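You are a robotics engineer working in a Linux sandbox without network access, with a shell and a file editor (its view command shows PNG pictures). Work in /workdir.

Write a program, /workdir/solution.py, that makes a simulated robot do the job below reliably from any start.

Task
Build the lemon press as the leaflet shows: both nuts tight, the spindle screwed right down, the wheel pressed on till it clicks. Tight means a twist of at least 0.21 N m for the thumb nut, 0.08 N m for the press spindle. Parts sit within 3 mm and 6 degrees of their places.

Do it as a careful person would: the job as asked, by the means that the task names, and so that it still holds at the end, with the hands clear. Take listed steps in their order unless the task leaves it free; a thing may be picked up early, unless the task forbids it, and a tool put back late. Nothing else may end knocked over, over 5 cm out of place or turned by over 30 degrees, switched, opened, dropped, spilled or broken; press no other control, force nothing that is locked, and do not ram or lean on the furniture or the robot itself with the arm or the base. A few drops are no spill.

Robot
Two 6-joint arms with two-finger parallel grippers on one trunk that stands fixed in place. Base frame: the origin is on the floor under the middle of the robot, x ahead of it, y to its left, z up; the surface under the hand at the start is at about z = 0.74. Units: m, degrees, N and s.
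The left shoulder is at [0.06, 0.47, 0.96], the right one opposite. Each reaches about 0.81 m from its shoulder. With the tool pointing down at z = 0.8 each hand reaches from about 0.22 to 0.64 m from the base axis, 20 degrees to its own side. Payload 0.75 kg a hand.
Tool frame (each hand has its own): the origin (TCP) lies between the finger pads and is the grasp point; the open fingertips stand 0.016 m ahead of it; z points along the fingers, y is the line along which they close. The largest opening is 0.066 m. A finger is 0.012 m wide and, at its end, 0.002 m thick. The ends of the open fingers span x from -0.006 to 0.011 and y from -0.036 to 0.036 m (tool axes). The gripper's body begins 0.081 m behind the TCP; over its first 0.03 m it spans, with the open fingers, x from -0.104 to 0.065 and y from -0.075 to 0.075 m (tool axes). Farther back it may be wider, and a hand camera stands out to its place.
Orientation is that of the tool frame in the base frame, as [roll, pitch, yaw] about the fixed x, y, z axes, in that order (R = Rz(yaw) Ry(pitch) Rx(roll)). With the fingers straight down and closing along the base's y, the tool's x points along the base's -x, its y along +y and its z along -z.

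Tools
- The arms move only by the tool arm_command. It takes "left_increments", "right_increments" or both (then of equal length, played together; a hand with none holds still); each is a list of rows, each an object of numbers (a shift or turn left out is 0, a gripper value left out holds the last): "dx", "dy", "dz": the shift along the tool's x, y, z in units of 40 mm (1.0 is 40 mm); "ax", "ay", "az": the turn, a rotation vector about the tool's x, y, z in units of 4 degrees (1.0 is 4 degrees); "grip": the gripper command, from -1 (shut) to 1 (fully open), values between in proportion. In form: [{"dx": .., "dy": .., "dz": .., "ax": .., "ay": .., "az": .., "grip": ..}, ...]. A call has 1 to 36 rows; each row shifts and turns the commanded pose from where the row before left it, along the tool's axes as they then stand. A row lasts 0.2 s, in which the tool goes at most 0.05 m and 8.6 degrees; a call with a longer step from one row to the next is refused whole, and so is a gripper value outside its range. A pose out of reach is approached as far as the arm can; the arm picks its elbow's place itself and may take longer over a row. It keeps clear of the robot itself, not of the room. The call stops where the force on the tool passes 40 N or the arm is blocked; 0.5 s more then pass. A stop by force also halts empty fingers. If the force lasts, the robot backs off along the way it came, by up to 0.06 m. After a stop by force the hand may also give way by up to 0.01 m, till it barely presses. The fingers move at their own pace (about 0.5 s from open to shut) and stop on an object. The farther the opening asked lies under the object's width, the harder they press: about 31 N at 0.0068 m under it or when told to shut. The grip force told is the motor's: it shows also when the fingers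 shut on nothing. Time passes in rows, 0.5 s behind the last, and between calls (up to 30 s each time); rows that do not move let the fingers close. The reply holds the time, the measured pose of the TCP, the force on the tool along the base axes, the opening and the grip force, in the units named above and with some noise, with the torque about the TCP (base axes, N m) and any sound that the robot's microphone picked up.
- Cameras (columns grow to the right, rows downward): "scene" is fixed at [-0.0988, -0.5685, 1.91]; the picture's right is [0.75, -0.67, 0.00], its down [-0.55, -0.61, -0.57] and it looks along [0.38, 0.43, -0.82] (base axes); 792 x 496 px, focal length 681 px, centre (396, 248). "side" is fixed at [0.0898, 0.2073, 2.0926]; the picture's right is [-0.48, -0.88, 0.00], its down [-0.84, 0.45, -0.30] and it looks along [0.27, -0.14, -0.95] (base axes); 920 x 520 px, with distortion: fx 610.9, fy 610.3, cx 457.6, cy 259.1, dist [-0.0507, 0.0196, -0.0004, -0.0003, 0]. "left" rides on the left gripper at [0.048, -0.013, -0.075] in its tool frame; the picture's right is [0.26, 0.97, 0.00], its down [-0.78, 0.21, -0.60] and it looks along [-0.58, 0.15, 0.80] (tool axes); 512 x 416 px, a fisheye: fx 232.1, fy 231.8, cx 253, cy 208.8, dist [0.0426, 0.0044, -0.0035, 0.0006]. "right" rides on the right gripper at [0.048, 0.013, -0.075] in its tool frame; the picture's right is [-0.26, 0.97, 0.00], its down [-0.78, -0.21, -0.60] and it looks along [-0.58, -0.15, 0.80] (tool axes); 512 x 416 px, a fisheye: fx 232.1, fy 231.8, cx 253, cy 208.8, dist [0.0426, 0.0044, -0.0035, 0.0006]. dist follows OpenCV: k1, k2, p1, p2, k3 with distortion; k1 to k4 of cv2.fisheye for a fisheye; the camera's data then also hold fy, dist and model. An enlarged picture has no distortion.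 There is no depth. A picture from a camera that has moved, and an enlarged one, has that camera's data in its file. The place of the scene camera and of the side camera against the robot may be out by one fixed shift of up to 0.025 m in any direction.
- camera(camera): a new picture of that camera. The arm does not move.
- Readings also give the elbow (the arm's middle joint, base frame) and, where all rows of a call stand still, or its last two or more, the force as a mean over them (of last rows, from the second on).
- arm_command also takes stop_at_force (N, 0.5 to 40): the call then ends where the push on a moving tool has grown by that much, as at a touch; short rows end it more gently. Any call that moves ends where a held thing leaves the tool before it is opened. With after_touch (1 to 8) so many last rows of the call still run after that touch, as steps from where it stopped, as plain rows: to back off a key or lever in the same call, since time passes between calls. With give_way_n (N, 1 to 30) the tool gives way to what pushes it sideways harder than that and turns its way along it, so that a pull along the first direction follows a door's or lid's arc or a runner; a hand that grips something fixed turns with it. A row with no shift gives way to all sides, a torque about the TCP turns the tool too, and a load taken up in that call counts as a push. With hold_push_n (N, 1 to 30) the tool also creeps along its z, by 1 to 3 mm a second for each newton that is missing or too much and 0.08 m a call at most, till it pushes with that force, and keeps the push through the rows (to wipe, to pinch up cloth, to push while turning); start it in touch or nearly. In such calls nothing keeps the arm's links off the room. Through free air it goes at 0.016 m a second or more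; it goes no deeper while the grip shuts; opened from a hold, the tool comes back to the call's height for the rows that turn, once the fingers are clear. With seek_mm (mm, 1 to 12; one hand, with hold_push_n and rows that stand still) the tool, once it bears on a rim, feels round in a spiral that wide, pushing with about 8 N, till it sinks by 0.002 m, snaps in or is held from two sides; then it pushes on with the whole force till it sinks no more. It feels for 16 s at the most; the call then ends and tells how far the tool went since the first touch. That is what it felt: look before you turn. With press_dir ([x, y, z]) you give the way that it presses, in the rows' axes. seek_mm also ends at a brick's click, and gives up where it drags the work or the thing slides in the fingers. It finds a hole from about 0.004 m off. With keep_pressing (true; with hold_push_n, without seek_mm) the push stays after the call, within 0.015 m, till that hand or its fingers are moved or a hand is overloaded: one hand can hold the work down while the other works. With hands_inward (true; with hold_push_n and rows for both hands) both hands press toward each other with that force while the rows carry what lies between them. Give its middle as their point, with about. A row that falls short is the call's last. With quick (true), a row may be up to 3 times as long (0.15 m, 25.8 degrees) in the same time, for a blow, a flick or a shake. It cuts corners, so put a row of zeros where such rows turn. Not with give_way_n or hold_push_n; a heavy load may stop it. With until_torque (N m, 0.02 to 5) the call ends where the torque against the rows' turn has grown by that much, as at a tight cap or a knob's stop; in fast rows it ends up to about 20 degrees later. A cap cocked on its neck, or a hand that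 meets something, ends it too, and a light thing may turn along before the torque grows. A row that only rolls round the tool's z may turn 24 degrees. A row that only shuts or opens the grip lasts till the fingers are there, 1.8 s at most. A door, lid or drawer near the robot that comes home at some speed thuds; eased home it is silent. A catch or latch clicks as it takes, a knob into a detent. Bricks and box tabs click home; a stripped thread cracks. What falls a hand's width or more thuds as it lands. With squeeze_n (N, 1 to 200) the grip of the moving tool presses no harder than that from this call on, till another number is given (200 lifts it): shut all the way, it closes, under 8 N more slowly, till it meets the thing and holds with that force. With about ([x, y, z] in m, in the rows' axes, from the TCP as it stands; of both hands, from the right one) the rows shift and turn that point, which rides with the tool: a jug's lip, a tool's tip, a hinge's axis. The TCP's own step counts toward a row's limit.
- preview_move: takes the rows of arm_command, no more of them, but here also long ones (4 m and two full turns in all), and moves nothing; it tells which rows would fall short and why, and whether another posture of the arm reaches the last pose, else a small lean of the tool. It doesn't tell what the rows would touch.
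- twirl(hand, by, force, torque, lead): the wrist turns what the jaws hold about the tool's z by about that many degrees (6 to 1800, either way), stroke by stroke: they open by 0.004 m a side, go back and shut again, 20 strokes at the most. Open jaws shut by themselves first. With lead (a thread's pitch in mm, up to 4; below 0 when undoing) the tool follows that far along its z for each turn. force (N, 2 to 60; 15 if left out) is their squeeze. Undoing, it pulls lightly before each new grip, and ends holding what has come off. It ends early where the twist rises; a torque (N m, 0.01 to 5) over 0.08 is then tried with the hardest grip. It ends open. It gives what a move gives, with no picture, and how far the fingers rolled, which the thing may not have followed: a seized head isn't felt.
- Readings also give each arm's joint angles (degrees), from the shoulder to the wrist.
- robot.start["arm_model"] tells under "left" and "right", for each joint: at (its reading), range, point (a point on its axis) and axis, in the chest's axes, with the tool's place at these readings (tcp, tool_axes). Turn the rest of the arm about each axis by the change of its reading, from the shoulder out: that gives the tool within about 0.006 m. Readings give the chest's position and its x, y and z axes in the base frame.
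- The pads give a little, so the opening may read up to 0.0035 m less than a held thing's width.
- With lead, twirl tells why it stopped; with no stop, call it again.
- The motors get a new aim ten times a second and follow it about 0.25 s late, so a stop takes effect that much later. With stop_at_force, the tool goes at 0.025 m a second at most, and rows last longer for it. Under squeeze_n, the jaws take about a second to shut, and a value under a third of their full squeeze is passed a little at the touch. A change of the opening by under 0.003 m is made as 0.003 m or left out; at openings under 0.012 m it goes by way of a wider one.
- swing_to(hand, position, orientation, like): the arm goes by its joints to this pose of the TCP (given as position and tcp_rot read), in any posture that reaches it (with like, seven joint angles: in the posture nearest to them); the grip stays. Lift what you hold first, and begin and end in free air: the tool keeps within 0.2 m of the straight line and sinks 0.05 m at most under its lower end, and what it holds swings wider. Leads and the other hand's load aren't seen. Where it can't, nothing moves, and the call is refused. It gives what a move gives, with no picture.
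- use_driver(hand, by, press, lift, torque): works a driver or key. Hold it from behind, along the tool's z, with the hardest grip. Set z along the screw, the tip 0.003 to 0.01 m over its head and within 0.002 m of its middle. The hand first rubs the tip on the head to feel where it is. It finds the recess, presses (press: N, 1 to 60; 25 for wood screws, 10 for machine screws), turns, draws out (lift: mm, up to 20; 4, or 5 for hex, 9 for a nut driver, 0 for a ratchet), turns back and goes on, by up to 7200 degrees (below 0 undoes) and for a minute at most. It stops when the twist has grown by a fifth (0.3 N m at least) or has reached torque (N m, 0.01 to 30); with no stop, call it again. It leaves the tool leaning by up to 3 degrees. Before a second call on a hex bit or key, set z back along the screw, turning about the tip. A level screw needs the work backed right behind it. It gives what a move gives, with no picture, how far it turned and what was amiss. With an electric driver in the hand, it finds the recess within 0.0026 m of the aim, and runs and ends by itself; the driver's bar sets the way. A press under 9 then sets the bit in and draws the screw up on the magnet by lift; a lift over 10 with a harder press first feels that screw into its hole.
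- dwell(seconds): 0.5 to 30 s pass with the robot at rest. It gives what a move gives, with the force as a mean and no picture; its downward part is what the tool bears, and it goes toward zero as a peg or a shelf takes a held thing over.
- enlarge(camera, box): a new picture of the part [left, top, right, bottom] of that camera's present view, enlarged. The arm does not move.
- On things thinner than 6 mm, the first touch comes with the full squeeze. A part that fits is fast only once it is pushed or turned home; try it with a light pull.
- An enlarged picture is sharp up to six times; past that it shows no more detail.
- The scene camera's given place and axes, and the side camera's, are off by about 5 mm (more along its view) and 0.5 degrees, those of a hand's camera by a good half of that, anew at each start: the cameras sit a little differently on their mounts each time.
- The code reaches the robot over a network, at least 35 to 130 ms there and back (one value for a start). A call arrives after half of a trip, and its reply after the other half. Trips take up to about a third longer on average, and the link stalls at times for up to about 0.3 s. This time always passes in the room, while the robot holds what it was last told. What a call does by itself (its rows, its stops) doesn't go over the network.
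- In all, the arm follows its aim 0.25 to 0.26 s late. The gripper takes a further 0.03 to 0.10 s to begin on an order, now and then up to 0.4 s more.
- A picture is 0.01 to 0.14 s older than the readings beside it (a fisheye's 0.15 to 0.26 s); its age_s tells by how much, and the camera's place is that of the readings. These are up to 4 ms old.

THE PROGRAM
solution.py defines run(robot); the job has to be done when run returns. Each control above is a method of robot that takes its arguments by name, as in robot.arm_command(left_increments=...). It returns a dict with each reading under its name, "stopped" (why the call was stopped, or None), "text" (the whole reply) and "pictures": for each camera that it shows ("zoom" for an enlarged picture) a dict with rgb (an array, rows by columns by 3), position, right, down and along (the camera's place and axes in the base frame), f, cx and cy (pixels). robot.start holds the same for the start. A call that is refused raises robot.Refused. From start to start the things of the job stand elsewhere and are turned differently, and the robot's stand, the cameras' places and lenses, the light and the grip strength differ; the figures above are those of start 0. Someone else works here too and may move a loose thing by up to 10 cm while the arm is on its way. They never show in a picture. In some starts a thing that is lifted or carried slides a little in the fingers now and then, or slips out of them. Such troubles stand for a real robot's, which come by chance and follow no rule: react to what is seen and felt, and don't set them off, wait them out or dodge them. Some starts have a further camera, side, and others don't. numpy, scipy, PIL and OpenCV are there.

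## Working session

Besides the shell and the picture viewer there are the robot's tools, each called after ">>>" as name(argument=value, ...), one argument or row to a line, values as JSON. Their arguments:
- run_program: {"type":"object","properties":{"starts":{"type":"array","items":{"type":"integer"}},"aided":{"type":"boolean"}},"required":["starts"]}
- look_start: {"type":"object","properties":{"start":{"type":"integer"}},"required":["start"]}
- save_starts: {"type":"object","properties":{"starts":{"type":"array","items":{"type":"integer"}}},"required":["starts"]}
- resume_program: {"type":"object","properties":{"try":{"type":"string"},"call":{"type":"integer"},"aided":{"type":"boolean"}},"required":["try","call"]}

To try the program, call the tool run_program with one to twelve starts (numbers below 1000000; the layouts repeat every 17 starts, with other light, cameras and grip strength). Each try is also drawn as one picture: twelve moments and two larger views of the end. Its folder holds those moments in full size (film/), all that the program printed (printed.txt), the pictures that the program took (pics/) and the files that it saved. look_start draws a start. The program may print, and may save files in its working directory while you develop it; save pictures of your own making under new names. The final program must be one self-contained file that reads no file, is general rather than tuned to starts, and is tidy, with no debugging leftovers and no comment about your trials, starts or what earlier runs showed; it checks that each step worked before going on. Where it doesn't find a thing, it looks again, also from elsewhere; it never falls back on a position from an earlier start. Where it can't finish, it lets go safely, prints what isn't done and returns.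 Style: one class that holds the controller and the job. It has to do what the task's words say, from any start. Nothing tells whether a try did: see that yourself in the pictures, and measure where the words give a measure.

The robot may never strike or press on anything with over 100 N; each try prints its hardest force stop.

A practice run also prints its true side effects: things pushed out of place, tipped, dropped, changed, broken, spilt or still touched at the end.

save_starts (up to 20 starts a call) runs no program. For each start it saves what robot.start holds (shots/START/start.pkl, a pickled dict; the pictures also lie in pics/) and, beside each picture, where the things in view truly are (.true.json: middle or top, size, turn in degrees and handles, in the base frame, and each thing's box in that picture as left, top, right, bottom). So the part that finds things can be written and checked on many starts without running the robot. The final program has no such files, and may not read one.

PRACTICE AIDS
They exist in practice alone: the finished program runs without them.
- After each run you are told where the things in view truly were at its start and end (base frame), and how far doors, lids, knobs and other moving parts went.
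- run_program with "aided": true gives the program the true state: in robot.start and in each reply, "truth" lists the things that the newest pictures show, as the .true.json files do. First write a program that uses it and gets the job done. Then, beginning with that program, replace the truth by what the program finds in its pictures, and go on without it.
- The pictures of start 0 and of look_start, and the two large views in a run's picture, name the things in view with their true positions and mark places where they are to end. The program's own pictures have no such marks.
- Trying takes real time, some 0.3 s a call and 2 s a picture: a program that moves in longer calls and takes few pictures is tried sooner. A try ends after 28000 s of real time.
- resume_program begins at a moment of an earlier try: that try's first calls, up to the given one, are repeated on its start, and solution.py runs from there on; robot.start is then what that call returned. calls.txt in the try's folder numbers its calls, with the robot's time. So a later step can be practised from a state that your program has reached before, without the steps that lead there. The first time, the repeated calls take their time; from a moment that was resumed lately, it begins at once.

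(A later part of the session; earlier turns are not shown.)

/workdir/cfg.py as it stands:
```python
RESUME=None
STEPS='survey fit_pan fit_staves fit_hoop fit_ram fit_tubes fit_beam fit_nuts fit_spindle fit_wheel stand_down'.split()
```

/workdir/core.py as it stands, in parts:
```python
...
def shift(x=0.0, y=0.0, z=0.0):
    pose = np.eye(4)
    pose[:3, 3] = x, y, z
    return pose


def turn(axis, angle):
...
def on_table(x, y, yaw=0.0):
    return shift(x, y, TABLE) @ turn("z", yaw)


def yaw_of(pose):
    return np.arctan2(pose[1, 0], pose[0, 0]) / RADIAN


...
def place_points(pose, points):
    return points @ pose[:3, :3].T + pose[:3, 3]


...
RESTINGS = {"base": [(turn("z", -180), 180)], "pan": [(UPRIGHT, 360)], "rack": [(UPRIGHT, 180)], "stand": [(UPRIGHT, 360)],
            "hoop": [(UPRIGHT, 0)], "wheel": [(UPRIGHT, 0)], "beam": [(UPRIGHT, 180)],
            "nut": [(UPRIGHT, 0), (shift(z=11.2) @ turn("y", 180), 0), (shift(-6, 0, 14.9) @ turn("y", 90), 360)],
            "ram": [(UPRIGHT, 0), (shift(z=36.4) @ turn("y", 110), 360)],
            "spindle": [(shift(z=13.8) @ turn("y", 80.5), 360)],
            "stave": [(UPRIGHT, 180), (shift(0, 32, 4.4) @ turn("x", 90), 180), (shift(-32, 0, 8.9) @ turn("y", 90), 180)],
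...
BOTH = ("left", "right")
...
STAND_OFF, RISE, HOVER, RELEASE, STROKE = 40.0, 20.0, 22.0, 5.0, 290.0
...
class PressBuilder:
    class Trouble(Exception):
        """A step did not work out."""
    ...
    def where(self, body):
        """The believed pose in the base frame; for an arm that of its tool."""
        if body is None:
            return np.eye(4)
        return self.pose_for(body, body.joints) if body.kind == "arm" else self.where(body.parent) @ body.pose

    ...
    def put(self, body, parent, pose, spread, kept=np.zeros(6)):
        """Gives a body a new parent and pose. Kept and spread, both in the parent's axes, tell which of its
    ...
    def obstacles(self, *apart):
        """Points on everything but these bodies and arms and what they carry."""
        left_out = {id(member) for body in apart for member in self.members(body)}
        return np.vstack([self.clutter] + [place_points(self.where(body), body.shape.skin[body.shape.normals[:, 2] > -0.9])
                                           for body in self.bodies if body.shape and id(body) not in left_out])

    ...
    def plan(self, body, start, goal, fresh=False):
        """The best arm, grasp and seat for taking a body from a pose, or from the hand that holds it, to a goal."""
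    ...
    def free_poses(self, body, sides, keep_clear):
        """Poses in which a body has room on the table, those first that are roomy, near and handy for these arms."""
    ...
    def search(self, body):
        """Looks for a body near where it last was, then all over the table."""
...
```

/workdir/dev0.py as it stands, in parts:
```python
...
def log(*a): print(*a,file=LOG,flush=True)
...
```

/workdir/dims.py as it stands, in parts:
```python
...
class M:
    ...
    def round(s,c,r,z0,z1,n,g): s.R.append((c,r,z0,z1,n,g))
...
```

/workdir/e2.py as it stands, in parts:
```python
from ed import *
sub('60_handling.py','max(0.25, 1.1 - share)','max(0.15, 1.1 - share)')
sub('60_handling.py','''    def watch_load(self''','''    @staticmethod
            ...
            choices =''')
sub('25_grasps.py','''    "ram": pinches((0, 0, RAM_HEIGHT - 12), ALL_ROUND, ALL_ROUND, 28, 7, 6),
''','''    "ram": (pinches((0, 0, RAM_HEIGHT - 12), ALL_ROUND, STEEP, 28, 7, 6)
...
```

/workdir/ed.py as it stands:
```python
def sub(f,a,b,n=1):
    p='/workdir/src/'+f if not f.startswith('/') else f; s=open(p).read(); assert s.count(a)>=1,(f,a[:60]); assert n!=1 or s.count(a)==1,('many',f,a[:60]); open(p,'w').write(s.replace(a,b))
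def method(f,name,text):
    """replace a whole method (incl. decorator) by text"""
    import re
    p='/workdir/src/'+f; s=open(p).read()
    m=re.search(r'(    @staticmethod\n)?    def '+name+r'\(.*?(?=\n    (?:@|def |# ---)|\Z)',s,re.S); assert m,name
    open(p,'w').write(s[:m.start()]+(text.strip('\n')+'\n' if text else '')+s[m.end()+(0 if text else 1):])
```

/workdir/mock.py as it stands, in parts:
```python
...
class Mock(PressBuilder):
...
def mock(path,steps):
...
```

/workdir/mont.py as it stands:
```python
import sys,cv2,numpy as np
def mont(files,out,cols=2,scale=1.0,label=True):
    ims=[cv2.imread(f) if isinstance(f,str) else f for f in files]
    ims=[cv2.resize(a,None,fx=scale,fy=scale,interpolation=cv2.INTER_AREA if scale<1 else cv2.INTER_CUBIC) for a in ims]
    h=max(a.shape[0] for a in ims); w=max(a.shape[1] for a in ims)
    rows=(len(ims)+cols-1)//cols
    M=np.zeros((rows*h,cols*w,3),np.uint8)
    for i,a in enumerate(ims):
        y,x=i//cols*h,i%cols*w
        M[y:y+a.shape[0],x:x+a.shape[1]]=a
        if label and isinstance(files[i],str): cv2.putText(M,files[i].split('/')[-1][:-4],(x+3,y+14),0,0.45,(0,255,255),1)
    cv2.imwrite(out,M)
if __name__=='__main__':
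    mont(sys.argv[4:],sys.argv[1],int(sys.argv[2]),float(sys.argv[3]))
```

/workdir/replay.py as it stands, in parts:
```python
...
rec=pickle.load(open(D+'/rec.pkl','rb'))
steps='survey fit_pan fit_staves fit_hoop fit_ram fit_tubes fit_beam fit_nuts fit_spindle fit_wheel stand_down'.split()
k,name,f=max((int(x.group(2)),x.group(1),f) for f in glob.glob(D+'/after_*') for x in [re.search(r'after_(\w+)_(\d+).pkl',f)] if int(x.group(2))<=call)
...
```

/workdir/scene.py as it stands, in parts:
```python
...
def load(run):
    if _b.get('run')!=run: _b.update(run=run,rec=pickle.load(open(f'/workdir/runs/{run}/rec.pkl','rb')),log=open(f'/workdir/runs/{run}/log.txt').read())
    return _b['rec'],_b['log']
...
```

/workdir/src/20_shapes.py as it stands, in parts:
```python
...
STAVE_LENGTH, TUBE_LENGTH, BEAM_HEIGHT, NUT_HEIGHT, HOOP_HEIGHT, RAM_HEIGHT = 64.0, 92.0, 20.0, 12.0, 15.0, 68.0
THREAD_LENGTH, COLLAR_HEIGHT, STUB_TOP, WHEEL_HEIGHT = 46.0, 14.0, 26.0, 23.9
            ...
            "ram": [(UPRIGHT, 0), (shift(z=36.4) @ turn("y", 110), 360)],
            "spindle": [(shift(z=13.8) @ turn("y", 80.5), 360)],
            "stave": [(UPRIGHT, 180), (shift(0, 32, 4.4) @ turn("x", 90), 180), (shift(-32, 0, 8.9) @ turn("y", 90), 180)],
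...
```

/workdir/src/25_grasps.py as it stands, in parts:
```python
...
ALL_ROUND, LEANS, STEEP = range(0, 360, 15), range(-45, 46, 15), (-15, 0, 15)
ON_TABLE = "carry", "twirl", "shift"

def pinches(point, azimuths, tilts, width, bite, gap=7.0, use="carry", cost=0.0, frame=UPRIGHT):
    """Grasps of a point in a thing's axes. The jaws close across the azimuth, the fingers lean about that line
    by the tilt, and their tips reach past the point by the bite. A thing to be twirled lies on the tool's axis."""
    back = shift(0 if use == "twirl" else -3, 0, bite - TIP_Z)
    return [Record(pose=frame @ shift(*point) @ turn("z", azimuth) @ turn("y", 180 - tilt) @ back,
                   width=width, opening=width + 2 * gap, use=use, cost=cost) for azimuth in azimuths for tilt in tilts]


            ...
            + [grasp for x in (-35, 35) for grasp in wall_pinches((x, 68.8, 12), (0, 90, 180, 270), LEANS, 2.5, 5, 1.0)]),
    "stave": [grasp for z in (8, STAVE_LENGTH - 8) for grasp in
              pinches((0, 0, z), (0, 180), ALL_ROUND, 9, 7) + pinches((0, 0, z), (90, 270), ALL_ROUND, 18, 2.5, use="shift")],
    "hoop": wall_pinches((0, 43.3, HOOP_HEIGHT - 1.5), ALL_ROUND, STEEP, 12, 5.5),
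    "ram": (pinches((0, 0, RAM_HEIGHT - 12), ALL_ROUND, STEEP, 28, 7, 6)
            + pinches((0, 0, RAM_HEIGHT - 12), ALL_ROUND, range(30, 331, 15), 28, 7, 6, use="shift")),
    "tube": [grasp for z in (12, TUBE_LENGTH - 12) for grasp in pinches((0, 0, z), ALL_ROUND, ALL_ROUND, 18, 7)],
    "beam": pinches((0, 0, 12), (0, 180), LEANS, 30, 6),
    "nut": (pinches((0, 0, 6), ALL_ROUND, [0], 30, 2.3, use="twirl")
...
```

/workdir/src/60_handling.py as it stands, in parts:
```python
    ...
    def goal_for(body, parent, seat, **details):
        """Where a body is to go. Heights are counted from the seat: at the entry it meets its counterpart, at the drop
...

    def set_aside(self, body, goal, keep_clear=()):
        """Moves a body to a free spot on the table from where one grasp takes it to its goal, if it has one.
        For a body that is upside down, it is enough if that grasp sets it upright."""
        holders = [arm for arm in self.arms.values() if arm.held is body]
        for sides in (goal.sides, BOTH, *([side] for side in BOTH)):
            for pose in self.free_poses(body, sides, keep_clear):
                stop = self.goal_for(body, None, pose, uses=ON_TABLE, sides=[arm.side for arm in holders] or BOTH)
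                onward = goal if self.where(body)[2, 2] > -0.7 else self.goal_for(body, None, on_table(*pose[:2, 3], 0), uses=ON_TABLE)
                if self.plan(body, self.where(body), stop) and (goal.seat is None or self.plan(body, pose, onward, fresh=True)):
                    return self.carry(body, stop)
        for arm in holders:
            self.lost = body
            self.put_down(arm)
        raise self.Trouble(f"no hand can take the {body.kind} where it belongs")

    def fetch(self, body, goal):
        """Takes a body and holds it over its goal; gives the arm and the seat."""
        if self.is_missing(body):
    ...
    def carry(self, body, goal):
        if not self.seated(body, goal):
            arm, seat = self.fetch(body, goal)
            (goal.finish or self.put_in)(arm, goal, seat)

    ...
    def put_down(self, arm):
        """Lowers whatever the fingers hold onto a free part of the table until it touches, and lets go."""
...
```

```bash
cd /workdir; sed -n 568,592p runs/022_start71/log.txt | cut -c1-190; echo; sed -n 690,716p runs/022_start72/log.txt | cut -c1-190; echo; sed -n 694,716p runs/022_start74/log.txt | cut -c1-190; ls runs/022_start71 runs/022_start72; cat mock.py | head -90
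```

```text
  [449] set_grip R ->  open 16.7 f 32.3 
 [451] confirm tube -> True [-0.6 -1.4 -0.2 -0.1  0.6  0. ] [0.94, [0.96, 0.65, 0.39]] 
[451] plan tube -> <right cost 0.88 tilt 29/30 carry>  
DROP tube
INJECT row 4 of 20
TROUBLE travel the arm was stopped: injected drop
[452 t642]> recover
 [453 t642]> search tube
  [453 t642]> look_round [ 569.5 -136.3  770. ]
   [455] travel R -> None miss [ 2.5 -1.5  3.3] n2 
   [457] travel R -> None miss [ 0.4 -0.5 -0.2] n1 
   [459] travel R -> None miss [-0.6  0.5 -0.1] n1 
  [460] confirm tube -> False [0. 0. 0. 0. 0. 0.] [0.0, 0.0] 
  [460] confirm tube -> False [0. 0. 0. 0. 0. 0.] [0.0, 0.0] 
  [460] confirm tube -> True [-3.1 16.8  3.   0.4 -0.   0.4] [0.43, 0.57, [0.28, 0.77, 0.0]] 
  [460] confirm stand -> True [ 0.9 -2.4 -2.6 -0.5 -0.2  0.8] [0.74, [0.86, 0.81, 0.84], 0.8] 
  [460] confirm stand -> True [ 2.8 -2.  -0.9 -0.2 -0.2  0.4] [0.78, [0.93, 0.8, 0.87]] 
  [460] confirm stand -> True [-1.7 -2.  -2.5 -0.3  0.   0.3] [0.85, [0.33, 0.87, 0.79]] 
  [460] confirm tube -> False [0. 0. 0. 0. 0. 0.] [0.0, 0.0] 
  [460] confirm tube -> False [0. 0. 0. 0. 0. 0.] [0.0, 0.0] 
  [460] confirm tube -> False [0. 0. 0. 0. 0. 0.] [0.0, 0.0] 
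  [460] find tube -> True [ 531.3 -262.1  749.    29.8   90.     0. ] cpu1.5
[460 t655]> set_aside tube .
 [460] plan tube -> <right cost 0.91 tilt 0/0 carry>  
 [460] plan tube -> <right cost 0.73 tilt 0/0 carry>  

 [543] confirm tube -> True [ 0.2 -0.7 -0.1 -0.1 -0.6  0. ] [0.91, [0.92, 0.73, 0.51]] 
[543] plan tube -> <right cost 1.74 tilt 44/45 carry>  
DROP tube
INJECT row 12 of 19
TROUBLE travel the arm was stopped: injected drop
[544 t768]> recover
 [545 t768]> search tube
  [545 t768]> look_round [370.7  98.1 770. ]
   [547] travel R -> None miss [0.7 0.3 0.6] n2 
   [549] travel L -> None miss [-0.3 -0.1  2.9] n2 
   [551] travel L -> None miss [0.7 1.3 0.8] n1 
   [553] travel L -> None miss [ 0.9 -0.8  1.9] n1 
  [554] confirm tube -> False [0. 0. 0. 0. 0. 0.] [0.0, 0.0] 
  [554] confirm tube -> False [0. 0. 0. 0. 0. 0.] [0.0, 0.45] 
  [554] confirm tube -> False [0. 0. 0. 0. 0. 0.] [0.0, 0.0] 
  [554] confirm base -> True [ 0.5  0.9  0.1  0.  -0.   0.1] [0.86, [0.95, 0.71, 0.66]] 
  [554] confirm base -> True [ 0.5 -0.7  0.3  0.  -0.  -0.1] [0.78, [0.95, 0.75, 0.68]] 
  [554] confirm base -> True [-0.6  0.4  0.3  0.1  0.1 -0. ] [0.75, [0.95, 0.77, 0.71], 0.77] 
  [554] confirm tube -> False [0. 0. 0. 0. 0. 0.] [0.44, 0.41] 
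  [554] confirm tube -> False [0. 0. 0. 0. 0. 0.] [0.42, 0.0] 
  [554] confirm tube -> False [0. 0. 0. 0. 0. 0.] [0.49, 0.72, [1.0, 0.14, 0.47]] 
  [554] find tube -> True [509.1  42.  749.   -4.1  90.    0. ] cpu1.8
[554 t785]> set_aside tube .
 TROUBLE set_aside no hand can take the tube where it belongs
[554 t785]> recover
[554 t785]> set_aside tube .
 TROUBLE set_aside no hand can take the tube where it belongs

[564] plan tube -> <right cost 0.29 tilt 15/15 carry>  
DROP tube
INJECT row 13 of 18
TROUBLE travel the arm was stopped: injected drop
[565 t812]> recover
 [566 t812]> search tube
  [566 t812]> look_round [ 370.4 -109.1  770. ]
   [568] travel R -> None miss [-0.4  0.4  2.7] n2 
   [570] travel R -> None miss [-0.1 -0.1  0.3] n1 
   [572] travel R -> None miss [ 0.2 -0.3  1.5] n1 
  [573] confirm tube -> False [0. 0. 0. 0. 0. 0.] [0.0, 0.0] 
  [573] confirm tube -> False [0. 0. 0. 0. 0. 0.] [0.0, 0.0] 
  [573] confirm tube -> False [0. 0. 0. 0. 0. 0.] [0.0, 0.0] 
  [573] confirm base -> True [ 0.6  0.  -0.6 -0.  -0.1  0.1] [0.95, [0.81, 0.72, 0.5]] 
  [573] confirm base -> True [ 0.2  0.2 -0.2 -0.   0.  -0.1] [0.79, [0.84, 0.73, 0.5]] 
  [573] confirm base -> True [ 0.3 -0.2  0.5 -0.   0.  -0. ] [0.84, [0.95, 0.78, 0.48]] 
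  [573] confirm tube -> False [0. 0. 0. 0. 0. 0.] [0.59, [0.99, 0.47, 0.1], 0.43] 
  [573] confirm tube -> False [0. 0. 0. 0. 0. 0.] [0.46, 0.48] 
  [573] confirm tube -> False [0. 0. 0. 0. 0. 0.] [0.4, 0.0] 
  [573] find tube -> True [ 362.6 -148.   749.    -0.4   90.     0. ] cpu1.7
[573 t824]> set_aside tube .
 [573] plan tube -> <right cost 1.43 tilt 0/0 carry>  cpu1.1
 [573] plan tube -> <right cost 1.58 tilt 0/0 carry>  cpu1.1
runs/022_start71:
after_fit_hoop_408.pkl
after_fit_pan_148.pkl
after_fit_ram_439.pkl
after_fit_staves_388.pkl
after_survey_32.pkl
log.txt
pics
printed.txt
rec.pkl
solution.py

runs/022_start72:
after_fit_hoop_493.pkl
after_fit_pan_179.pkl
after_fit_ram_532.pkl
after_fit_staves_451.pkl
after_survey_32.pkl
log.txt
pics
printed.txt
rec.pkl
solution.py
# kinematic mock: vision bypassed, layouts from a pickled belief
from off import *
import sys,traceback
class Mock(PressBuilder):
    def play(s,moves,opening=None,**o):
        n=0
        for arm,aims in moves:
            aims=list(aims); n=max(n,sum(len(s.rows_to(arm,a)) for a in aims)); arm.joints=aims[-1]
            if opening is not None: arm.opening=opening if opening>0 else s.width-1
        s.t+=.2*n+.6; s.latest=Record(stances=[(a.joints,a.opening) for a in s.arms.values()]); s.revisit(s.latest)
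    def leads(s,arm,j): return np.zeros((2,6))
    def renew_aim(s,arm): pass
    def watch_load(s,*a): s.looks+=1
    def look(s,arm): s.looks+=1
    def confirm(s,*a): return True
    def close_in(s,arm,body,grasp): s.width=grasp.width; super().close_in(arm,body,grasp)
    def pick(s,arm,body,grasp):
        s.note_.append(f'{body.kind}{arm.side[0].upper()}{angle_between((s.where(body)@grasp.pose)[:3,2],-UP):.0f}'); super().pick(arm,body,grasp)
    def line_up(s,arm,goal,seat,*a):
        super().line_up(arm,goal,seat,*a); s.note_[-1]+=f'>{angle_between(s.where(arm)[:3,2],-UP):.0f}'+('t' if goal.parent is None else '')
    def start_thread(s,arm,goal,seat): s.put_in(arm,goal,seat)
    def screw_home(s,*a): pass
    def press_on(s,arm,goal,seat): goal.loose=False; s.put_in(arm,goal,seat)
    def shows(s,*a): return True
    def persist(s,action,*a): return action(*a)
def mock(path,steps):
    b=Mock.__new__(Mock); b.__dict__.update(pickle.load(open(path,'rb'))); b.t=0; b.looks=0; b.note_=[]
    for a in b.arms.values(): a.aim=a.joints
    for x in b.bodies: x.__dict__.setdefault("places",[]); x.__dict__.setdefault("last_seen",None)
    t0=time.time()
    try:
        for n in steps:
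            getattr(b,n)()
            if n=='fit_pan': T=b.where(b.base); b.note_.append(f'BASE({T[0,3]:.0f},{T[1,3]:.0f},{yaw_of(T):.0f};front {b.front:.0f})')
    except PressBuilder.Trouble as e: b.note_.append('TROUBLE '+str(e)); b.tb=traceback.format_exc()
    return b,f"t{b.t:.0f} looks{b.looks} cpu{time.time()-t0:.0f} "+' '.join(b.note_).replace('staveL0>0 ','s')
if __name__=='__main__':
    exec(open('cfg.py').read())
    for p in sys.argv[1:]: print(p.split('/')[-1],mock(p,STEPS[1:])[1],flush=True)
```

```bash
cd /workdir && cat t65.py m2.sh scene.py; ls lay; for s in 71 72 74; do python3 - <<EOF
import pickle
from off import *
import glob
p=glob.glob('runs/022_start$s/after_fit_ram*')[0]
b=PressBuilder.__new__(PressBuilder); b.__dict__.update(pickle.load(open(p,'rb')))
print($s,'front',b.front,[(x.kind,b.where(x)[:2,3].round(),round(yaw_of(b.where(x)))) for x in b.bodies if x.parent is None and x.kind in RESTINGS])
EOF
done
```

```text
# mock with parts lying in other restings: t65.py kind:index ... lay/..
from mock import *
import mock as M
exec(open('cfg.py').read())
start=pickle.load(open('cases/start.pkl','rb')); fresh=PressBuilder(Record(start=start)); rng=np.random.default_rng(1)
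todo=[a.split(':') for a in sys.argv[1:] if ':' in a]
class L(Mock):
    def fit_pan(s):
        for x,y in zip(s.bodies,fresh.bodies): x.shape=y.shape
        for kind,i in todo:
            for x in [x for x in s.bodies if x.kind==kind][:2]:
                T=s.where(x); R=RESTINGS[kind][int(i)][0]
                if x.parent is not None: T=next(itertools.islice(s.free_poses(x,['right'],()),0,None))
                s.put(x,None,on_table(*T[:2,3],rng.uniform(0,360))@R,np.zeros(6))
        super().fit_pan()
M.Mock=L
for p in sys.argv[1:]:
    if ':' not in p: print(p,mock(p,STEPS[1:])[1].replace('staveL','sL'),flush=True)
export OMP_NUM_THREADS=1 OPENBLAS_NUM_THREADS=1; python3 build.py; A=("$@"); h=$(( (${#A[@]}+1)/2 ))
(python3 mock.py "${A[@]:0:$h}" > v/o1.txt 2>&1 & sleep 1; python3 mock.py "${A[@]:$h}" > v/o2.txt 2>&1; wait); cat v/o1.txt v/o2.txt
# passive scene: the recorded belief at a look, everything hung on the room
from off import *
import re,glob
np.set_printoptions(precision=2,suppress=True,linewidth=200)
_b={}
def load(run):
    if _b.get('run')!=run: _b.update(run=run,rec=pickle.load(open(f'/workdir/runs/{run}/rec.pkl','rb')),log=open(f'/workdir/runs/{run}/log.txt').read())
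    return _b['rec'],_b['log']
def scene(run,k):
    rec,_=load(run)
    if 'b' not in _b: _b['b']=PressBuilder(Record(start=dict(rec[0]))); _b['par']=[x.parent for x in _b['b'].bodies]
    b=_b['b']; b.covariance=np.zeros_like(b.covariance)
    j=k
    while 'left_position' not in rec[j]: j-=1
    for a in b.arms.values(): a.errors=np.zeros(12); a.table_colour=None
    b.note(rec[j]); b.covariance[:]=0
    B=rec[k]['belief']; side,p=list(rec[k]['pictures'].items())[0]
    for x,(kd,T) in zip(b.bodies,B):
        assert x.kind==kd
        if kd in('camera','palm','finger'): x.pose=invert(b.where(x.parent))@T
        elif kd!='foot': x.parent=None; x.pose=T
    first=next(r for r in rec[1:] if side in r['pictures'])['pictures'][side]
    b.colour_map(b.make_view(dict(first,rgb=cv2.imdecode(first['rgb'],1)),b.arms[side].camera),'dark')
    return b,b.make_view(dict(p,rgb=cv2.imdecode(p['rgb'],1)),b.arms[side].camera),b.arms[side]
def measure(b,v,body,spread):
    b.loosen(body,spread); s=b.observe(v,body); return s
def done_runs(): return [d.split('/')[-2] for d in sorted(glob.glob('/workdir/runs/0[12][0-9]_*/printed.txt')) if d>'/workdir/runs/019' and 'DONE' in open(d).read()]
0.pkl
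1.pkl
10.pkl
12.pkl
14.pkl
15.pkl
16.pkl
2.pkl
3.pkl
4.pkl
5.pkl
6.pkl
7.pkl
8.pkl
71 front 238.0 [('base', array([333.,  18.]), -91), ('rack', array([336., 346.]), 93), ('stand', array([ 662., -219.]), -61), ('beam', array([ 627., -381.]), 4), ('wheel', array([ 376., -387.]), 0), ('spindle', array([ 541., -155.]), -90), ('nut', array([ 503., -308.]), -45), ('nut', array([287., 187.]), 0)]
72 front 286.0 [('base', array([375.,  40.]), -93), ('rack', array([406., 394.]), 115), ('stand', array([ 654., -186.]), -71), ('beam', array([ 518., -373.]), 171), ('wheel', array([ 430., -261.]), 0), ('spindle', array([ 532., -267.]), -79), ('nut', array([346., 278.]), 15), ('nut', array([ 337., -156.]), 0)]
74 front 286.0 [('base', array([353., -11.]), -90), ('rack', array([379., 200.]), 92), ('stand', array([ 663., -345.]), -94), ('beam', array([ 562., -285.]), 91), ('wheel', array([ 410., -509.]), 0), ('spindle', array([ 515., -517.]), -79), ('nut', array([490., 292.]), 45), ('nut', array([ 419., -390.]), -45)]
```

```bash
cd /workdir && sed -n 1044,1135p runs/022_start69/log.txt | grep -v "travel\|False \[0. 0. 0" | cut -c1-170
```

```text
 [942] confirm spindle -> True [-0.1 -0.2 -0.1  0.4  0.4 -0. ] [0.86, [0.86, 0.89, 0.7]] 
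[942] plan spindle -> <right cost 1.34 tilt 1/36 offer>  
DROP spindle
INJECT row 11 of 36
[943 t1364]> recover
 [944 t1364]> search spindle
  [944 t1364]> look_round [ 466.4 -210.6  770. ]
  [951] find spindle -> True [ 464.7 -207.   753.8  131.7   80.5    0.6] cpu1.2
[951] plan spindle -> <right cost 1.94 tilt 1/35 offer>  
[951 t1380]> pick R spindle .
 [951 t1380]> close_in R spindle .
  [953] confirm spindle -> True [ 0.5  0.2  0.4 -0.3 -0.   0.1] [0.84, [1.0, 0.9, 0.87]] 
  [955] confirm spindle -> True [ 0.2  0.2  0.   0.1 -0.   0. ] [0.84, [1.0, 0.89, 0.83]] 
  [955] settle R -> None miss [0.5 0.  1.8] n0 
  [956] settle R -> None miss [-0.5 -0.2  1.5] n0 
  [957] set_grip R ->  open 10.6 f 33.1 
 [959] confirm spindle -> True [ 0.1 -0.2  0.4  0.6 -0.2 -0. ] [0.93, [0.88, 0.89, 0.86]] 
[959] plan spindle -> <right cost 1.88 tilt 1/35 offer>  
[961] confirm spindle -> True [-0.1  0.   0.1 -0.1  0.3 -0. ] [0.9, [0.9, 0.9, 0.22]] 
[961 t1397]> offer R . [330.   0. 945.  90.  45.  -0.]
[961] plan spindle -> <left cost 1.64 tilt 46/0 twirl>  
[961 t1397]> pick L spindle .
 [961 t1397]> close_in L spindle .
  [964] confirm spindle -> True [-0.6  0.1 -0.9  0.1 -1.3  0. ] [0.77, [0.99, 0.77, 0.37]] 
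  [966] confirm spindle -> True [-0.1  0.1 -0.5  0.4 -0.3  0. ] [0.9, [0.93, 0.84, 0.35]] 
  [966] settle L -> None miss [-0.9  2.2  0.5] n0 
  [969] settle L -> None miss [ 0.6 -0.3  0.8] n2 
  [970] set_grip L ->  open 26.5 f 33.2 
 [971] set_grip R ->  open 33.6 f 0.1 
 [975] confirm spindle -> True [ 0.2 -0.1  0.   0.2 -0.5 -0. ] [0.94, [0.87, 0.86, 0.35]] 
[975] plan spindle -> <left cost 0.01 tilt 44/0 twirl>  
[977] confirm spindle -> True [ 0.8 -0.4 -0.6 -1.   0.8 -0. ] [0.73, [0.66, 0.68, 0.27], 0.84, 0.84, 0.85] 
[977] confirm base -> True [ 0.2  0.2  0.2  0.  -0.  -0.2] [0.92, [0.77, 0.71, 0.51]] 
[977] confirm beam -> True [ 0.  -0.2 -0.1  0.  -0.  -0.1] [0.93, [0.73, 0.76, 0.25]] 
[977 t1421]> start_thread L . [  0.    0.  140.8 180.    0.    0. ]
 [979] confirm spindle -> True [ 1.4  0.9 -9.2  1.2 -3.4 -0. ] [0.52, 0.89, [0.63, 0.8, 0.15]] 
 [979] confirm base -> True [ 0.1 -0.2 -0.2 -0.   0.  -0.2] [0.71, [0.73, 0.62, 0.46], 0.73] 
 [979] confirm beam -> True [-0.2 -0.1 -0.3  0.  -0.  -0. ] [0.89, [0.71, 0.73, 0.24]] 
 [979 t1428]> line_up L . [  0.    0.  140.8  -0.2   0.    0. ] (0,0)
  [981] confirm spindle -> True [-0.2 -0.1 -0.5 -0.   0.   0. ] [0.85, [0.7, 0.8, 0.21]] 
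  [981] confirm base -> True [-0.   0.2  0.1  0.  -0.  -0.1] [0.75, [0.72, 0.63, 0.46], 0.76] 
  [981] confirm beam -> True [-0.1  0.  -0.1 -0.  -0.  -0. ] [0.96, [0.68, 0.75, 0.2]] 
  [981] settle L -> None miss [ 0.6 -0.6 -0.2] n0 
 [982] lower L -> 1.17 miss [-0.4 -0.5  1.2] n1 
 [983] confirm spindle -> True [ 0.3  0.1 -0.1  0.2 -1.   0. ] [0.91, [0.66, 0.82, 0.19]] 
 [991] lower L -> 6.72 miss [ 1.  -0.2  6.7] n2 
 TROUBLE start_thread the spindle sticks before its thread
[992 t1443]> recover
 [993 t1443]> put_down L
  [995] lower L -> -0.94 miss [ 0.3  0.8 -0.9] n1 
  [996] lower L -> 0.57 miss [ 0.5 -0.4  0.6] n1 
  [997] lower L -> 1.75 miss [ 0.6 -0.6  1.8] n1 
  [999] lower L -> 6.62 miss [ 3.1 -2.8  6.6] n2 
  [1000] set_grip L ->  open 29.7 f 1.7 
 [1001 t1457]> search spindle
  [1001 t1457]> look_round [346.5 193.7 770. ]
  [1008] confirm spindle -> True [ 5.9 -0.2 -1.5 -0.  -0.3  0.3] [0.79, [1.0, 0.89, 0.89]] 
  [1008] confirm base -> True [-0.1  0.1  0.7  0.  -0.1  0.1] [0.95, [0.42, 0.7, 0.59]] 
  [1008] confirm base -> True [ 0.4  0.2  0.   0.  -0.  -0.1] [0.78, [0.94, 0.76, 0.46]] 
  [1008] confirm base -> True [ 0.   0.7  0.3  0.1 -0.   0.2] [0.98, [0.34, 0.79, 0.93]] 
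  [1008] find spindle -> False [    0.     0. -5000.     0.     0.     0.] cpu1.1
```

```bash
cd /workdir && python3 show.py 022_start69 977 979 983 993 1004 1006 1008 -n 4 -s 0.8 -o 2>&1 | tail -3
```

```text
(no output)
```

View /workdir/v/a.png

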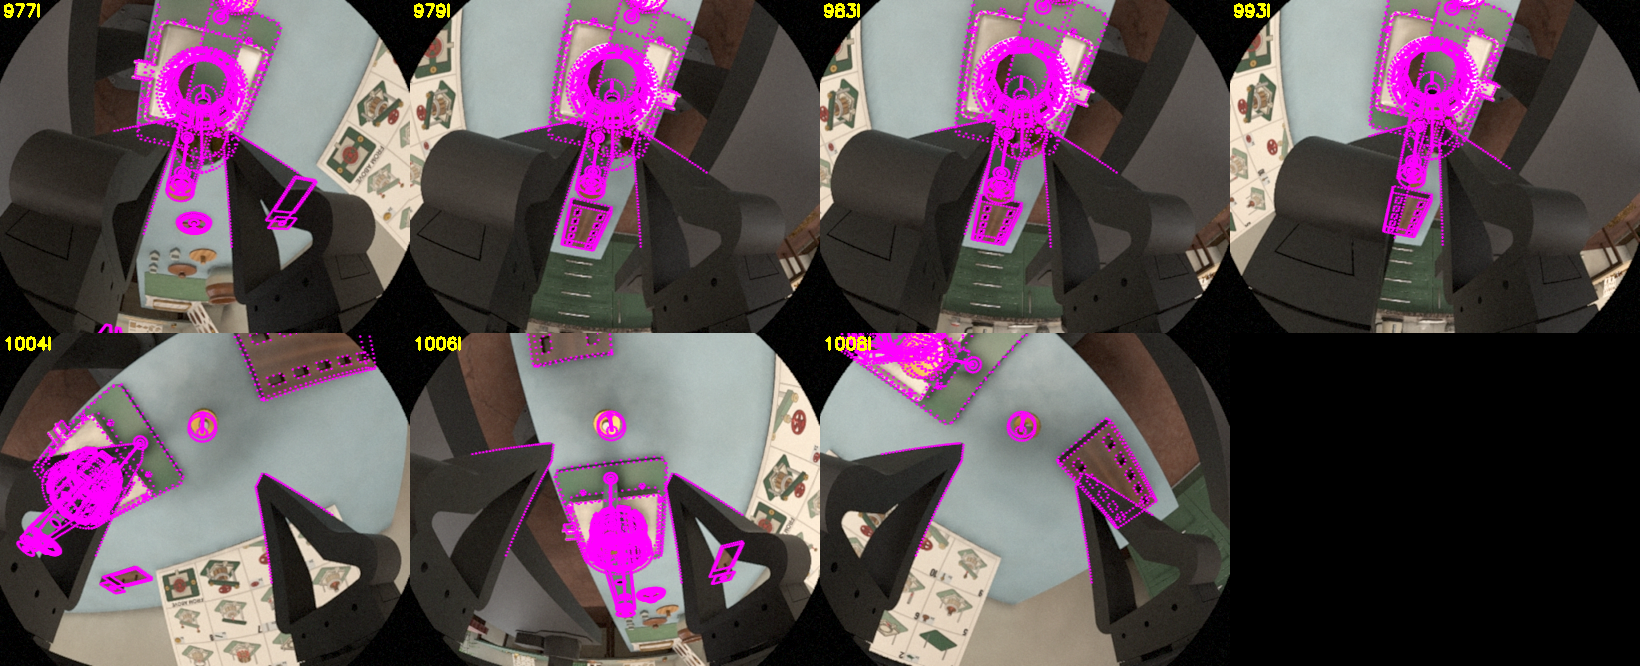

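```bash
cd /workdir && python3 show.py 022_start69 977 979 983 993 -c 160,90,330,260 -n 4 -s 2 && cp v/a.png v/b.png && python3 show.py 022_start69 1004 1006 1008 -c 190,60,320,190 -n 4 -s 2.6 && python3 -c "
import cv2,numpy as np
a=cv2.imread('v/a.png');b=cv2.imread('v/b.png');w=max(a.shape[1],b.shape[1])
p=lambda x:np.pad(x,((0,0),(0,w-x.shape[1]),(0,0)))
cv2.imwrite('v/a.png',np.vstack([p(b),p(a)]))"; sed -n 1104,1110p runs/022_start69/log.txt | cut -c1-200;  grep -n "1008\]" runs/022_start69/log.txt | cut -c1-170
```

```text
[992 t1443]> recover
 [993 t1443]> put_down L
  [994] travel L -> None miss [1.2 0.6 0.4] n1 
  [995] lower L -> -0.94 miss [ 0.3  0.8 -0.9] n1 
  [996] lower L -> 0.57 miss [ 0.5 -0.4  0.6] n1 
  [997] lower L -> 1.75 miss [ 0.6 -0.6  1.8] n1 
  [999] lower L -> 6.62 miss [ 3.1 -2.8  6.6] n2 
1117:  [1008] confirm spindle -> False [0. 0. 0. 0. 0. 0.] [0.48, 0.42] 
1118:  [1008] confirm spindle -> False [0. 0. 0. 0. 0. 0.] [0.52, 0.52] 
1119:  [1008] confirm spindle -> True [ 5.9 -0.2 -1.5 -0.  -0.3  0.3] [0.79, [1.0, 0.89, 0.89]] 
1120:  [1008] confirm base -> True [-0.1  0.1  0.7  0.  -0.1  0.1] [0.95, [0.42, 0.7, 0.59]] 
1121:  [1008] confirm base -> True [ 0.4  0.2  0.   0.  -0.  -0.1] [0.78, [0.94, 0.76, 0.46]] 
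1122:  [1008] confirm base -> True [ 0.   0.7  0.3  0.1 -0.   0.2] [0.98, [0.34, 0.79, 0.93]] 
1123:  [1008] confirm spindle -> False [0. 0. 0. 0. 0. 0.] [0.0, 0.0] 
1124:  [1008] confirm spindle -> False [0. 0. 0. 0. 0. 0.] [0.0, 0.0] 
1125:  [1008] confirm spindle -> False [0. 0. 0. 0. 0. 0.] [0.0, 0.0] 
1126:  [1008] find spindle -> False [    0.     0. -5000.     0.     0.     0.] cpu1.1
```

View /workdir/v/a.png

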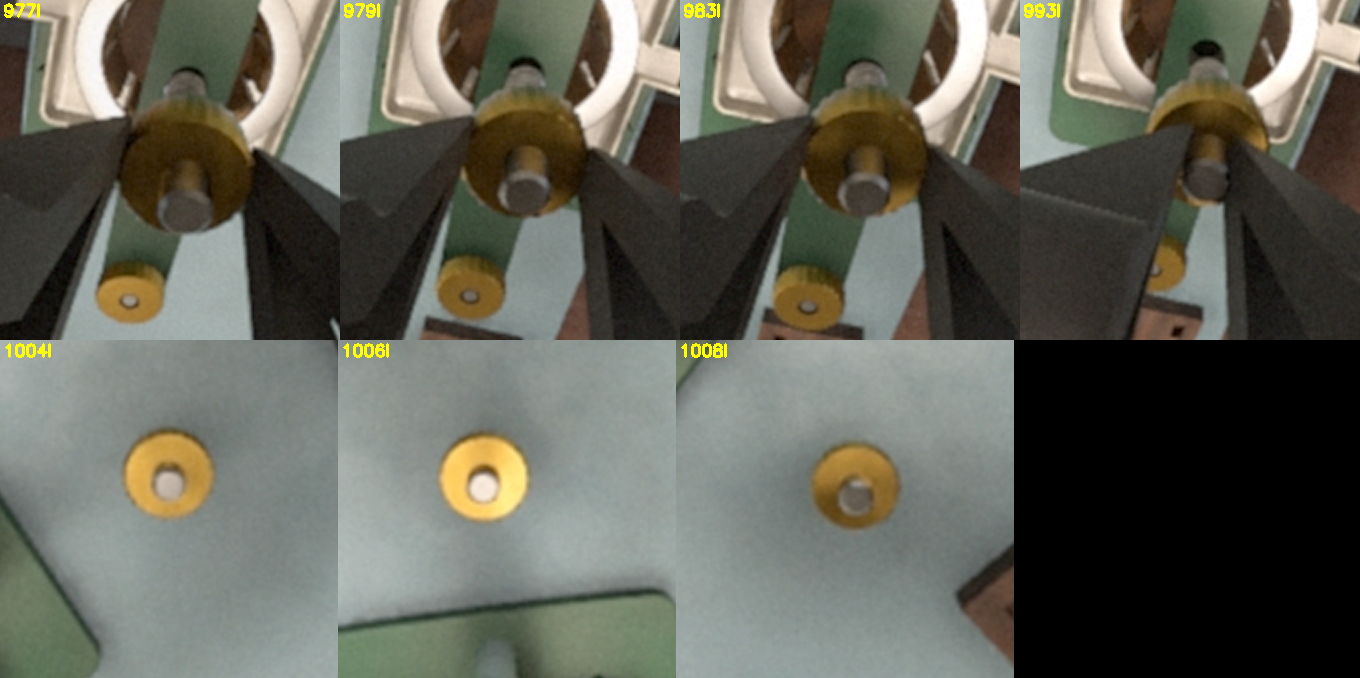

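```bash
cd /workdir && python3 - <<'EOF'
import glob,re
for f in sorted(glob.glob('runs/0[12][0-9]_*/log.txt')):
    if f<'runs/019': continue
    L=open(f).read().split('\n'); out=[]
    for i,l in enumerate(L):
        if '> start_thread' in l:
            seg=[]
            for m in L[i+1:]:
                if not m.startswith(' '): break
                seg.append(m)
            lows=[m for m in seg if 'lower' in m]
            nxt=[m for m in L[i+len(seg):i+len(seg)+14] if 'take_thread' in m]
            out.append((re.search(r'-> (\S+)',lows[-1])[1] if lows else None, re.search(r' z (\S+)',nxt[0])[1] if nxt else None))
    print(f[5:16],out)
EOF
```

```text
019_start17 [('2.15', '131.0'), ('1.70', '131.8'), ('2.30', '149.3')]
019_start18 [('2.23', '131.1'), ('3.15', '131.7'), ('1.93', '149.4')]
019_start19 [('1.68', '130.8'), ('2.24', '131.9'), ('7.06', None), ('1.83', '148.7')]
019_start20 [('2.41', '131.2'), ('2.80', '131.6'), ('1.34', '148.0')]
019_start22 [('2.23', '131.0'), ('2.14', '131.2'), ('1.66', '149.0')]
019_start23 [('2.75', '131.5'), ('2.27', '131.8'), ('1.83', '149.7')]
019_start26 [('2.48', '130.9'), ('2.48', '131.4'), ('2.41', '147.9')]
019_start27 []
019_start28 [('2.90', '131.3'), ('2.34', '131.6'), ('17.18', None), ('14.31', None), ('2.32', '148.8')]
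019_start31 [('1.52', '130.8'), ('2.75', '131.3'), ('15.84', None), ('0.85', '148.3')]
020_start29 [('2.59', '131.4'), ('1.48', '131.4'), ('1.31', '149.4')]
020_start32 []
020_start33 []
020_start38 [('1.99', '131.2'), ('2.21', '131.4'), ('0.45', '149.6')]
020_start40 [('2.01', '132.0'), ('1.61', '131.4'), ('1.82', '149.8')]
020_start41 [('2.55', '131.3'), ('3.14', '131.7'), ('1.33', '149.0')]
020_start42 [('3.05', '131.3'), ('2.18', '131.9'), ('1.97', '148.7')]
020_start44 [('1.79', '131.3'), ('2.83', '131.8'), ('1.35', '149.3')]
020_start45 [('2.93', '130.9'), ('2.31', '131.5'), ('1.98', '149.8')]
020_start47 [('2.17', '131.1'), ('1.22', '131.8'), ('2.98', '151.5')]
021_start51 [('2.55', '131.5'), ('3.02', '132.1'), ('2.23', '148.9')]
021_start52 [('2.01', '131.1'), ('2.65', '131.7'), ('2.21', '150.4')]
021_start53 [('0.58', '122.1')]
021_start54 [('2.33', '131.6'), ('2.21', '131.5'), ('1.87', '149.1')]
021_start56 [('1.72', '131.0'), ('2.64', '131.7'), ('1.91', '149.0')]
021_start57 [('2.69', '131.8'), ('2.81', '131.5'), ('2.49', '149.5')]
021_start60 [('1.95', '131.0'), ('2.66', '131.7'), ('1.97', '149.9')]
021_start63 [('1.97', '131.3'), ('4.13', '132.1'), ('2.55', '149.5')]
021_start66 [('1.85', '130.9'), ('3.04', '131.7'), ('2.48', '148.5')]
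021_start67 []
022_start68 [('2.42', '131.2'), ('2.50', '131.8'), ('2.22', '149.3')]
022_start69 [('2.10', '131.5'), ('3.48', '131.9'), ('6.72', None)]
022_start70 []
022_start71 []
022_start72 []
022_start73 []
022_start74 []
022_start75 []
022_start76 []
022_start78 []
```

```bash
cd /workdir && cat runs/022_start71/printed.txt | tail -3; cat ed.py; python3 - <<'EOF'
from ed import *
sub('20_shapes.py','''"spindle": [(shift(z=13.8) @ turn("y", 80.5), 360)],''','''"spindle": [(shift(z=13.8) @ turn("y", 80.5), 360), (shift(z=THREAD_LENGTH), 0)],''')
sub('25_grasps.py','''    "stave": [grasp for z in (8, STAVE_LENGTH - 8) for grasp in
              pinches((0, 0, z), (0, 180), ALL_ROUND, 9, 7) + pinches((0, 0, z), (90, 270), ALL_ROUND, 18, 2.5, use="shift")],''',
'''    "stave": [grasp for z in (8, STAVE_LENGTH - 8) for grasp in
              pinches((0, 0, z), (0, 180), ALL_ROUND, 9, 7) + pinches((0, 0, z), (90, 270), ALL_ROUND, 18, 2.5, use="shift")
              + pinches((0, 0, z), (0, 180), DIAGONALS, 9, 4, cost=0.5)
              + pinches((0, 0, z), (90, 270), DIAGONALS, 18, -1.2, use="shift", cost=0.5)],''')
sub('25_grasps.py','''    "tube": [grasp for z in (12, TUBE_LENGTH - 12) for grasp in pinches((0, 0, z), ALL_ROUND, ALL_ROUND, 18, 7)],''',
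'''    "tube": [grasp for z in (12, TUBE_LENGTH - 12) for grasp in
             pinches((0, 0, z), ALL_ROUND, ALL_ROUND, 18, 7) + pinches((0, 0, z), ALL_ROUND, DIAGONALS, 18, 4, cost=0.5)],''')
sub('25_grasps.py','''ON_TABLE =''','''DIAGONALS = [quarter + angle for quarter in range(0, 360, 90) for angle in (35, 45, 55)]
ON_TABLE =''')
EOF
cat > t66.py <<'EOF'
# mock: a part dropped at random spots near where it was picked: t66.py kind resting n lay/..
from mock import *
import copy
kind,ri,n=sys.argv[1],int(sys.argv[2]),int(sys.argv[3])
start=pickle.load(open('cases/start.pkl','rb')); fresh=PressBuilder(Record(start=start)); rng=np.random.default_rng(2)
order='fit_pan fit_staves fit_hoop fit_ram fit_tubes fit_beam fit_nuts fit_spindle fit_wheel'.split()
step=next(s for s in order if kind in s)
import os
for p in sys.argv[4:]:
    c=f'cases/pre_{step}_{os.path.basename(p)}'
    if not os.path.exists(c):
        b,_=mock(p,order[:order.index(step)]); pickle.dump(b.__dict__,open(c,'wb'))
    for k in range(n):
        b=Mock.__new__(Mock); b.__dict__.update(pickle.load(open(c,'rb'))); b.note_=[]
        for x,y in zip(b.bodies,fresh.bodies): x.shape=y.shape
        x=[x for x in b.bodies if x.kind==kind][0]; T=b.where(x); tree=cKDTree(b.obstacles(x,*b.arms.values())[:,:2])
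        while True:
            xy=T[:2,3]+(b.where(b.base)[:2,3]-T[:2,3])*rng.uniform(0,.7)+rng.normal(0,50,2); P_=on_table(*xy,rng.uniform(0,360))@RESTINGS[kind][ri][0]
            pts=place_points(P_,x.shape.skin)
            if tree.query(pts[:,:2])[0].min()>3 and pts[:,0].min()>b.front: break
        gap=tree.query(pts[:,:2])[0].min()
        b.put(x,None,P_,np.zeros(6)); x.rise=RISE; t0=time.time()
        try: getattr(b,step)(); r='ok'
        except PressBuilder.Trouble as e: r='TROUBLE '+str(e)
        print(os.path.basename(p),xy.round(),f'gap {gap:.0f} cpu {time.time()-t0:.0f}',' '.join(b.note_).replace('staveL0>0','s'),r,flush=True)
EOF
export OMP_NUM_THREADS=1; python3 build.py; (timeout 500 python3 t66.py tube 1 4 lay/{0,1,2,3}.pkl > v/o1.txt 2>&1 & timeout 500 python3 t66.py stave 1 3 lay/{4,5,6,7}.pkl > v/o2.txt 2>&1; wait); cat v/o1.txt v/o2.txt
```

```text
EXC fit_tubes Trouble('no hand can take the tube where it belongs')
peak MB 274
real 2678 robot 655.3
def sub(f,a,b,n=1):
    p='/workdir/src/'+f if not f.startswith('/') else f; s=open(p).read(); assert s.count(a)>=1,(f,a[:60]); assert n!=1 or s.count(a)==1,('many',f,a[:60]); open(p,'w').write(s.replace(a,b))
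def method(f,name,text):
    """replace a whole method (incl. decorator) by text"""
    import re
    p='/workdir/src/'+f; s=open(p).read()
    m=re.search(r'(    @staticmethod\n)?    def '+name+r'\(.*?(?=\n    (?:@|def |# ---)|\Z)',s,re.S); assert m,name
    open(p,'w').write(s[:m.start()]+(text.strip('\n')+'\n' if text else '')+s[m.end()+(0 if text else 1):])
0.pkl [ 589. -194.] gap 8 cpu 4 tubeR35>55 tubeR15>15 ok
0.pkl [ 563. -126.] gap 3 cpu 4 tubeR45>45 tubeR15>15 ok
0.pkl [ 684. -213.] gap 33 cpu 260  TROUBLE no hand can take the tube where it belongs
0.pkl [533. -82.] gap 37 cpu 6 tubeR35>55 tubeR15>15 ok
1.pkl [ 395. -122.] gap 11 cpu 17 tubeR0>15t tubeR35>55 tubeR15>15 ok
1.pkl [491.   8.] gap 59 cpu 4 tubeL35>55 tubeR15>15 ok
1.pkl [519. -76.] gap 16 cpu 18 tubeR45>45t tubeL30>30 tubeR15>15 ok
1.pkl [511. -56.] gap 30 cpu 6 tubeR35>55 tubeR15>15 ok
2.pkl [ 455. -130.] gap 12 cpu 16 tubeR35>55t tubeL15>15 tubeR15>15 ok
2.pkl [482. -19.] gap 35 cpu 11 tubeR35>55t tubeL15>15 tubeR15>15 ok
2.pkl [ 457. -143.] gap 26 cpu 5 tubeR35>55 tubeR15>15 ok
2.pkl [450. -84.] gap 18 cpu 4 tubeL35>55 tubeR15>15 ok
3.pkl [ 588. -177.] gap 5 cpu 4 tubeR35>55 tubeR30>30 ok
3.pkl [531. -69.] gap 19 cpu 8 tubeR35>55 tubeR30>30 ok
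3.pkl [550. -85.] gap 26 cpu 7 tubeR35>55 tubeR30>30 ok
3.pkl [543. -23.] gap 12 cpu 8 tubeR35>55 tubeR30>30 ok
4.pkl [481. 199.] gap 35 cpu 46  TROUBLE no hand can take the stave where it belongs
4.pkl [394. 274.] gap 7 cpu 10 staveL35>55t staveR15>15 s s s s s s s s s ok
4.pkl [448. 286.] gap 10 cpu 63  TROUBLE no hand can take the stave where it belongs
5.pkl [457.  71.] gap 25 cpu 9 staveR35>55t staveR15>15 s s s s s s s s s ok
5.pkl [466.  76.] gap 28 cpu 9 staveR35>55t staveR15>15 s s s s s s s s s ok
5.pkl [449. 120.] gap 13 cpu 16 staveL35>55t staveR15>15 s s s s s s s s s ok
6.pkl [499. 100.] gap 14 cpu 8 staveR35>55t staveR15>15 staveL15>15 s s s s s staveL15>15 staveL30>30 staveL15>15 ok
6.pkl [485.  71.] gap 26 cpu 15  TROUBLE no hand can take the stave where it belongs
6.pkl [489. 117.] gap 28 cpu 7  TROUBLE no hand can take the stave where it belongs
7.pkl [476. 126.] gap 4 cpu 46  TROUBLE no hand can take the stave where it belongs
7.pkl [477. 157.] gap 4 cpu 16  TROUBLE no hand can take the stave where it belongs
7.pkl [484. 175.] gap 4 cpu 62  TROUBLE no hand can take the stave where it belongs
```

```bash
cd /workdir && python3 - <<'EOF'
from ed import *
method('60_handling.py','set_aside','''
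    def set_aside(self, body, goal, keep_clear=()):
        """Moves a body to a free spot on the table from where one grasp takes it to its goal, if it has one.
        For a body that has fallen over, it may be enough if that grasp sets it upright."""
        holders = [arm for arm in self.arms.values() if arm.held is body]
        rightings = [True] if self.where(body)[2, 2] < -0.7 and body.kind == "nut" else [False, True]
        for righting, sides in itertools.product(rightings, (goal.sides, *([side] for side in BOTH))):
            for pose in self.free_poses(body, sides, keep_clear):
                stop = self.goal_for(body, None, pose, uses=ON_TABLE, sides=[arm.side for arm in holders] or BOTH)
                onward = self.goal_for(body, None, on_table(*pose[:2, 3]), uses=ON_TABLE) if righting else goal
                if self.plan(body, self.where(body), stop) and (goal.seat is None or self.plan(body, pose, onward, fresh=True)):
                    return self.carry(body, stop)
        for arm in holders:
            self.lost = body
            self.put_down(arm)
        raise self.Trouble(f"no hand can take the {body.kind} where it belongs")
''')
EOF
git diff --no-index --stat src_021 src | tail -1; grep -n "alike\|ALIKE" src/*.py | cut -c1-150
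```

```text
src/25_grasps.py:51:ALIKE = {"pan": [UPRIGHT], "hoop": SPINS, "ram": SPINS, "beam": HALF_TURNS, "nut": SPINS, "spindle": SPINS, "wheel": SPINS,
src/45_find.py:14:            alike = lit[length((lit - arm.table_colour) / [0.06, 0.06, 0.8]) < 1]
src/45_find.py:15:            if len(alike) > 8000:
src/45_find.py:16:                arm.table_colour = np.median(alike, axis=0)
src/55_plan.py:80:        seats, known, options = goal.seat @ np.array(goal.alike), {}, []
src/60_handling.py:194:        turns = [twist_between(goal.seat @ alike, body.pose)[3:] * [1, 1, body.kind not in ROUND] for alike in goal.alike]
src/60_handling.py:218:        return Record(**{**dict(parent=parent, seat=seat, alike=ALIKE[body.kind], entry=0.0, drop=0.0, thread=0.0,bash: git: command not found
```

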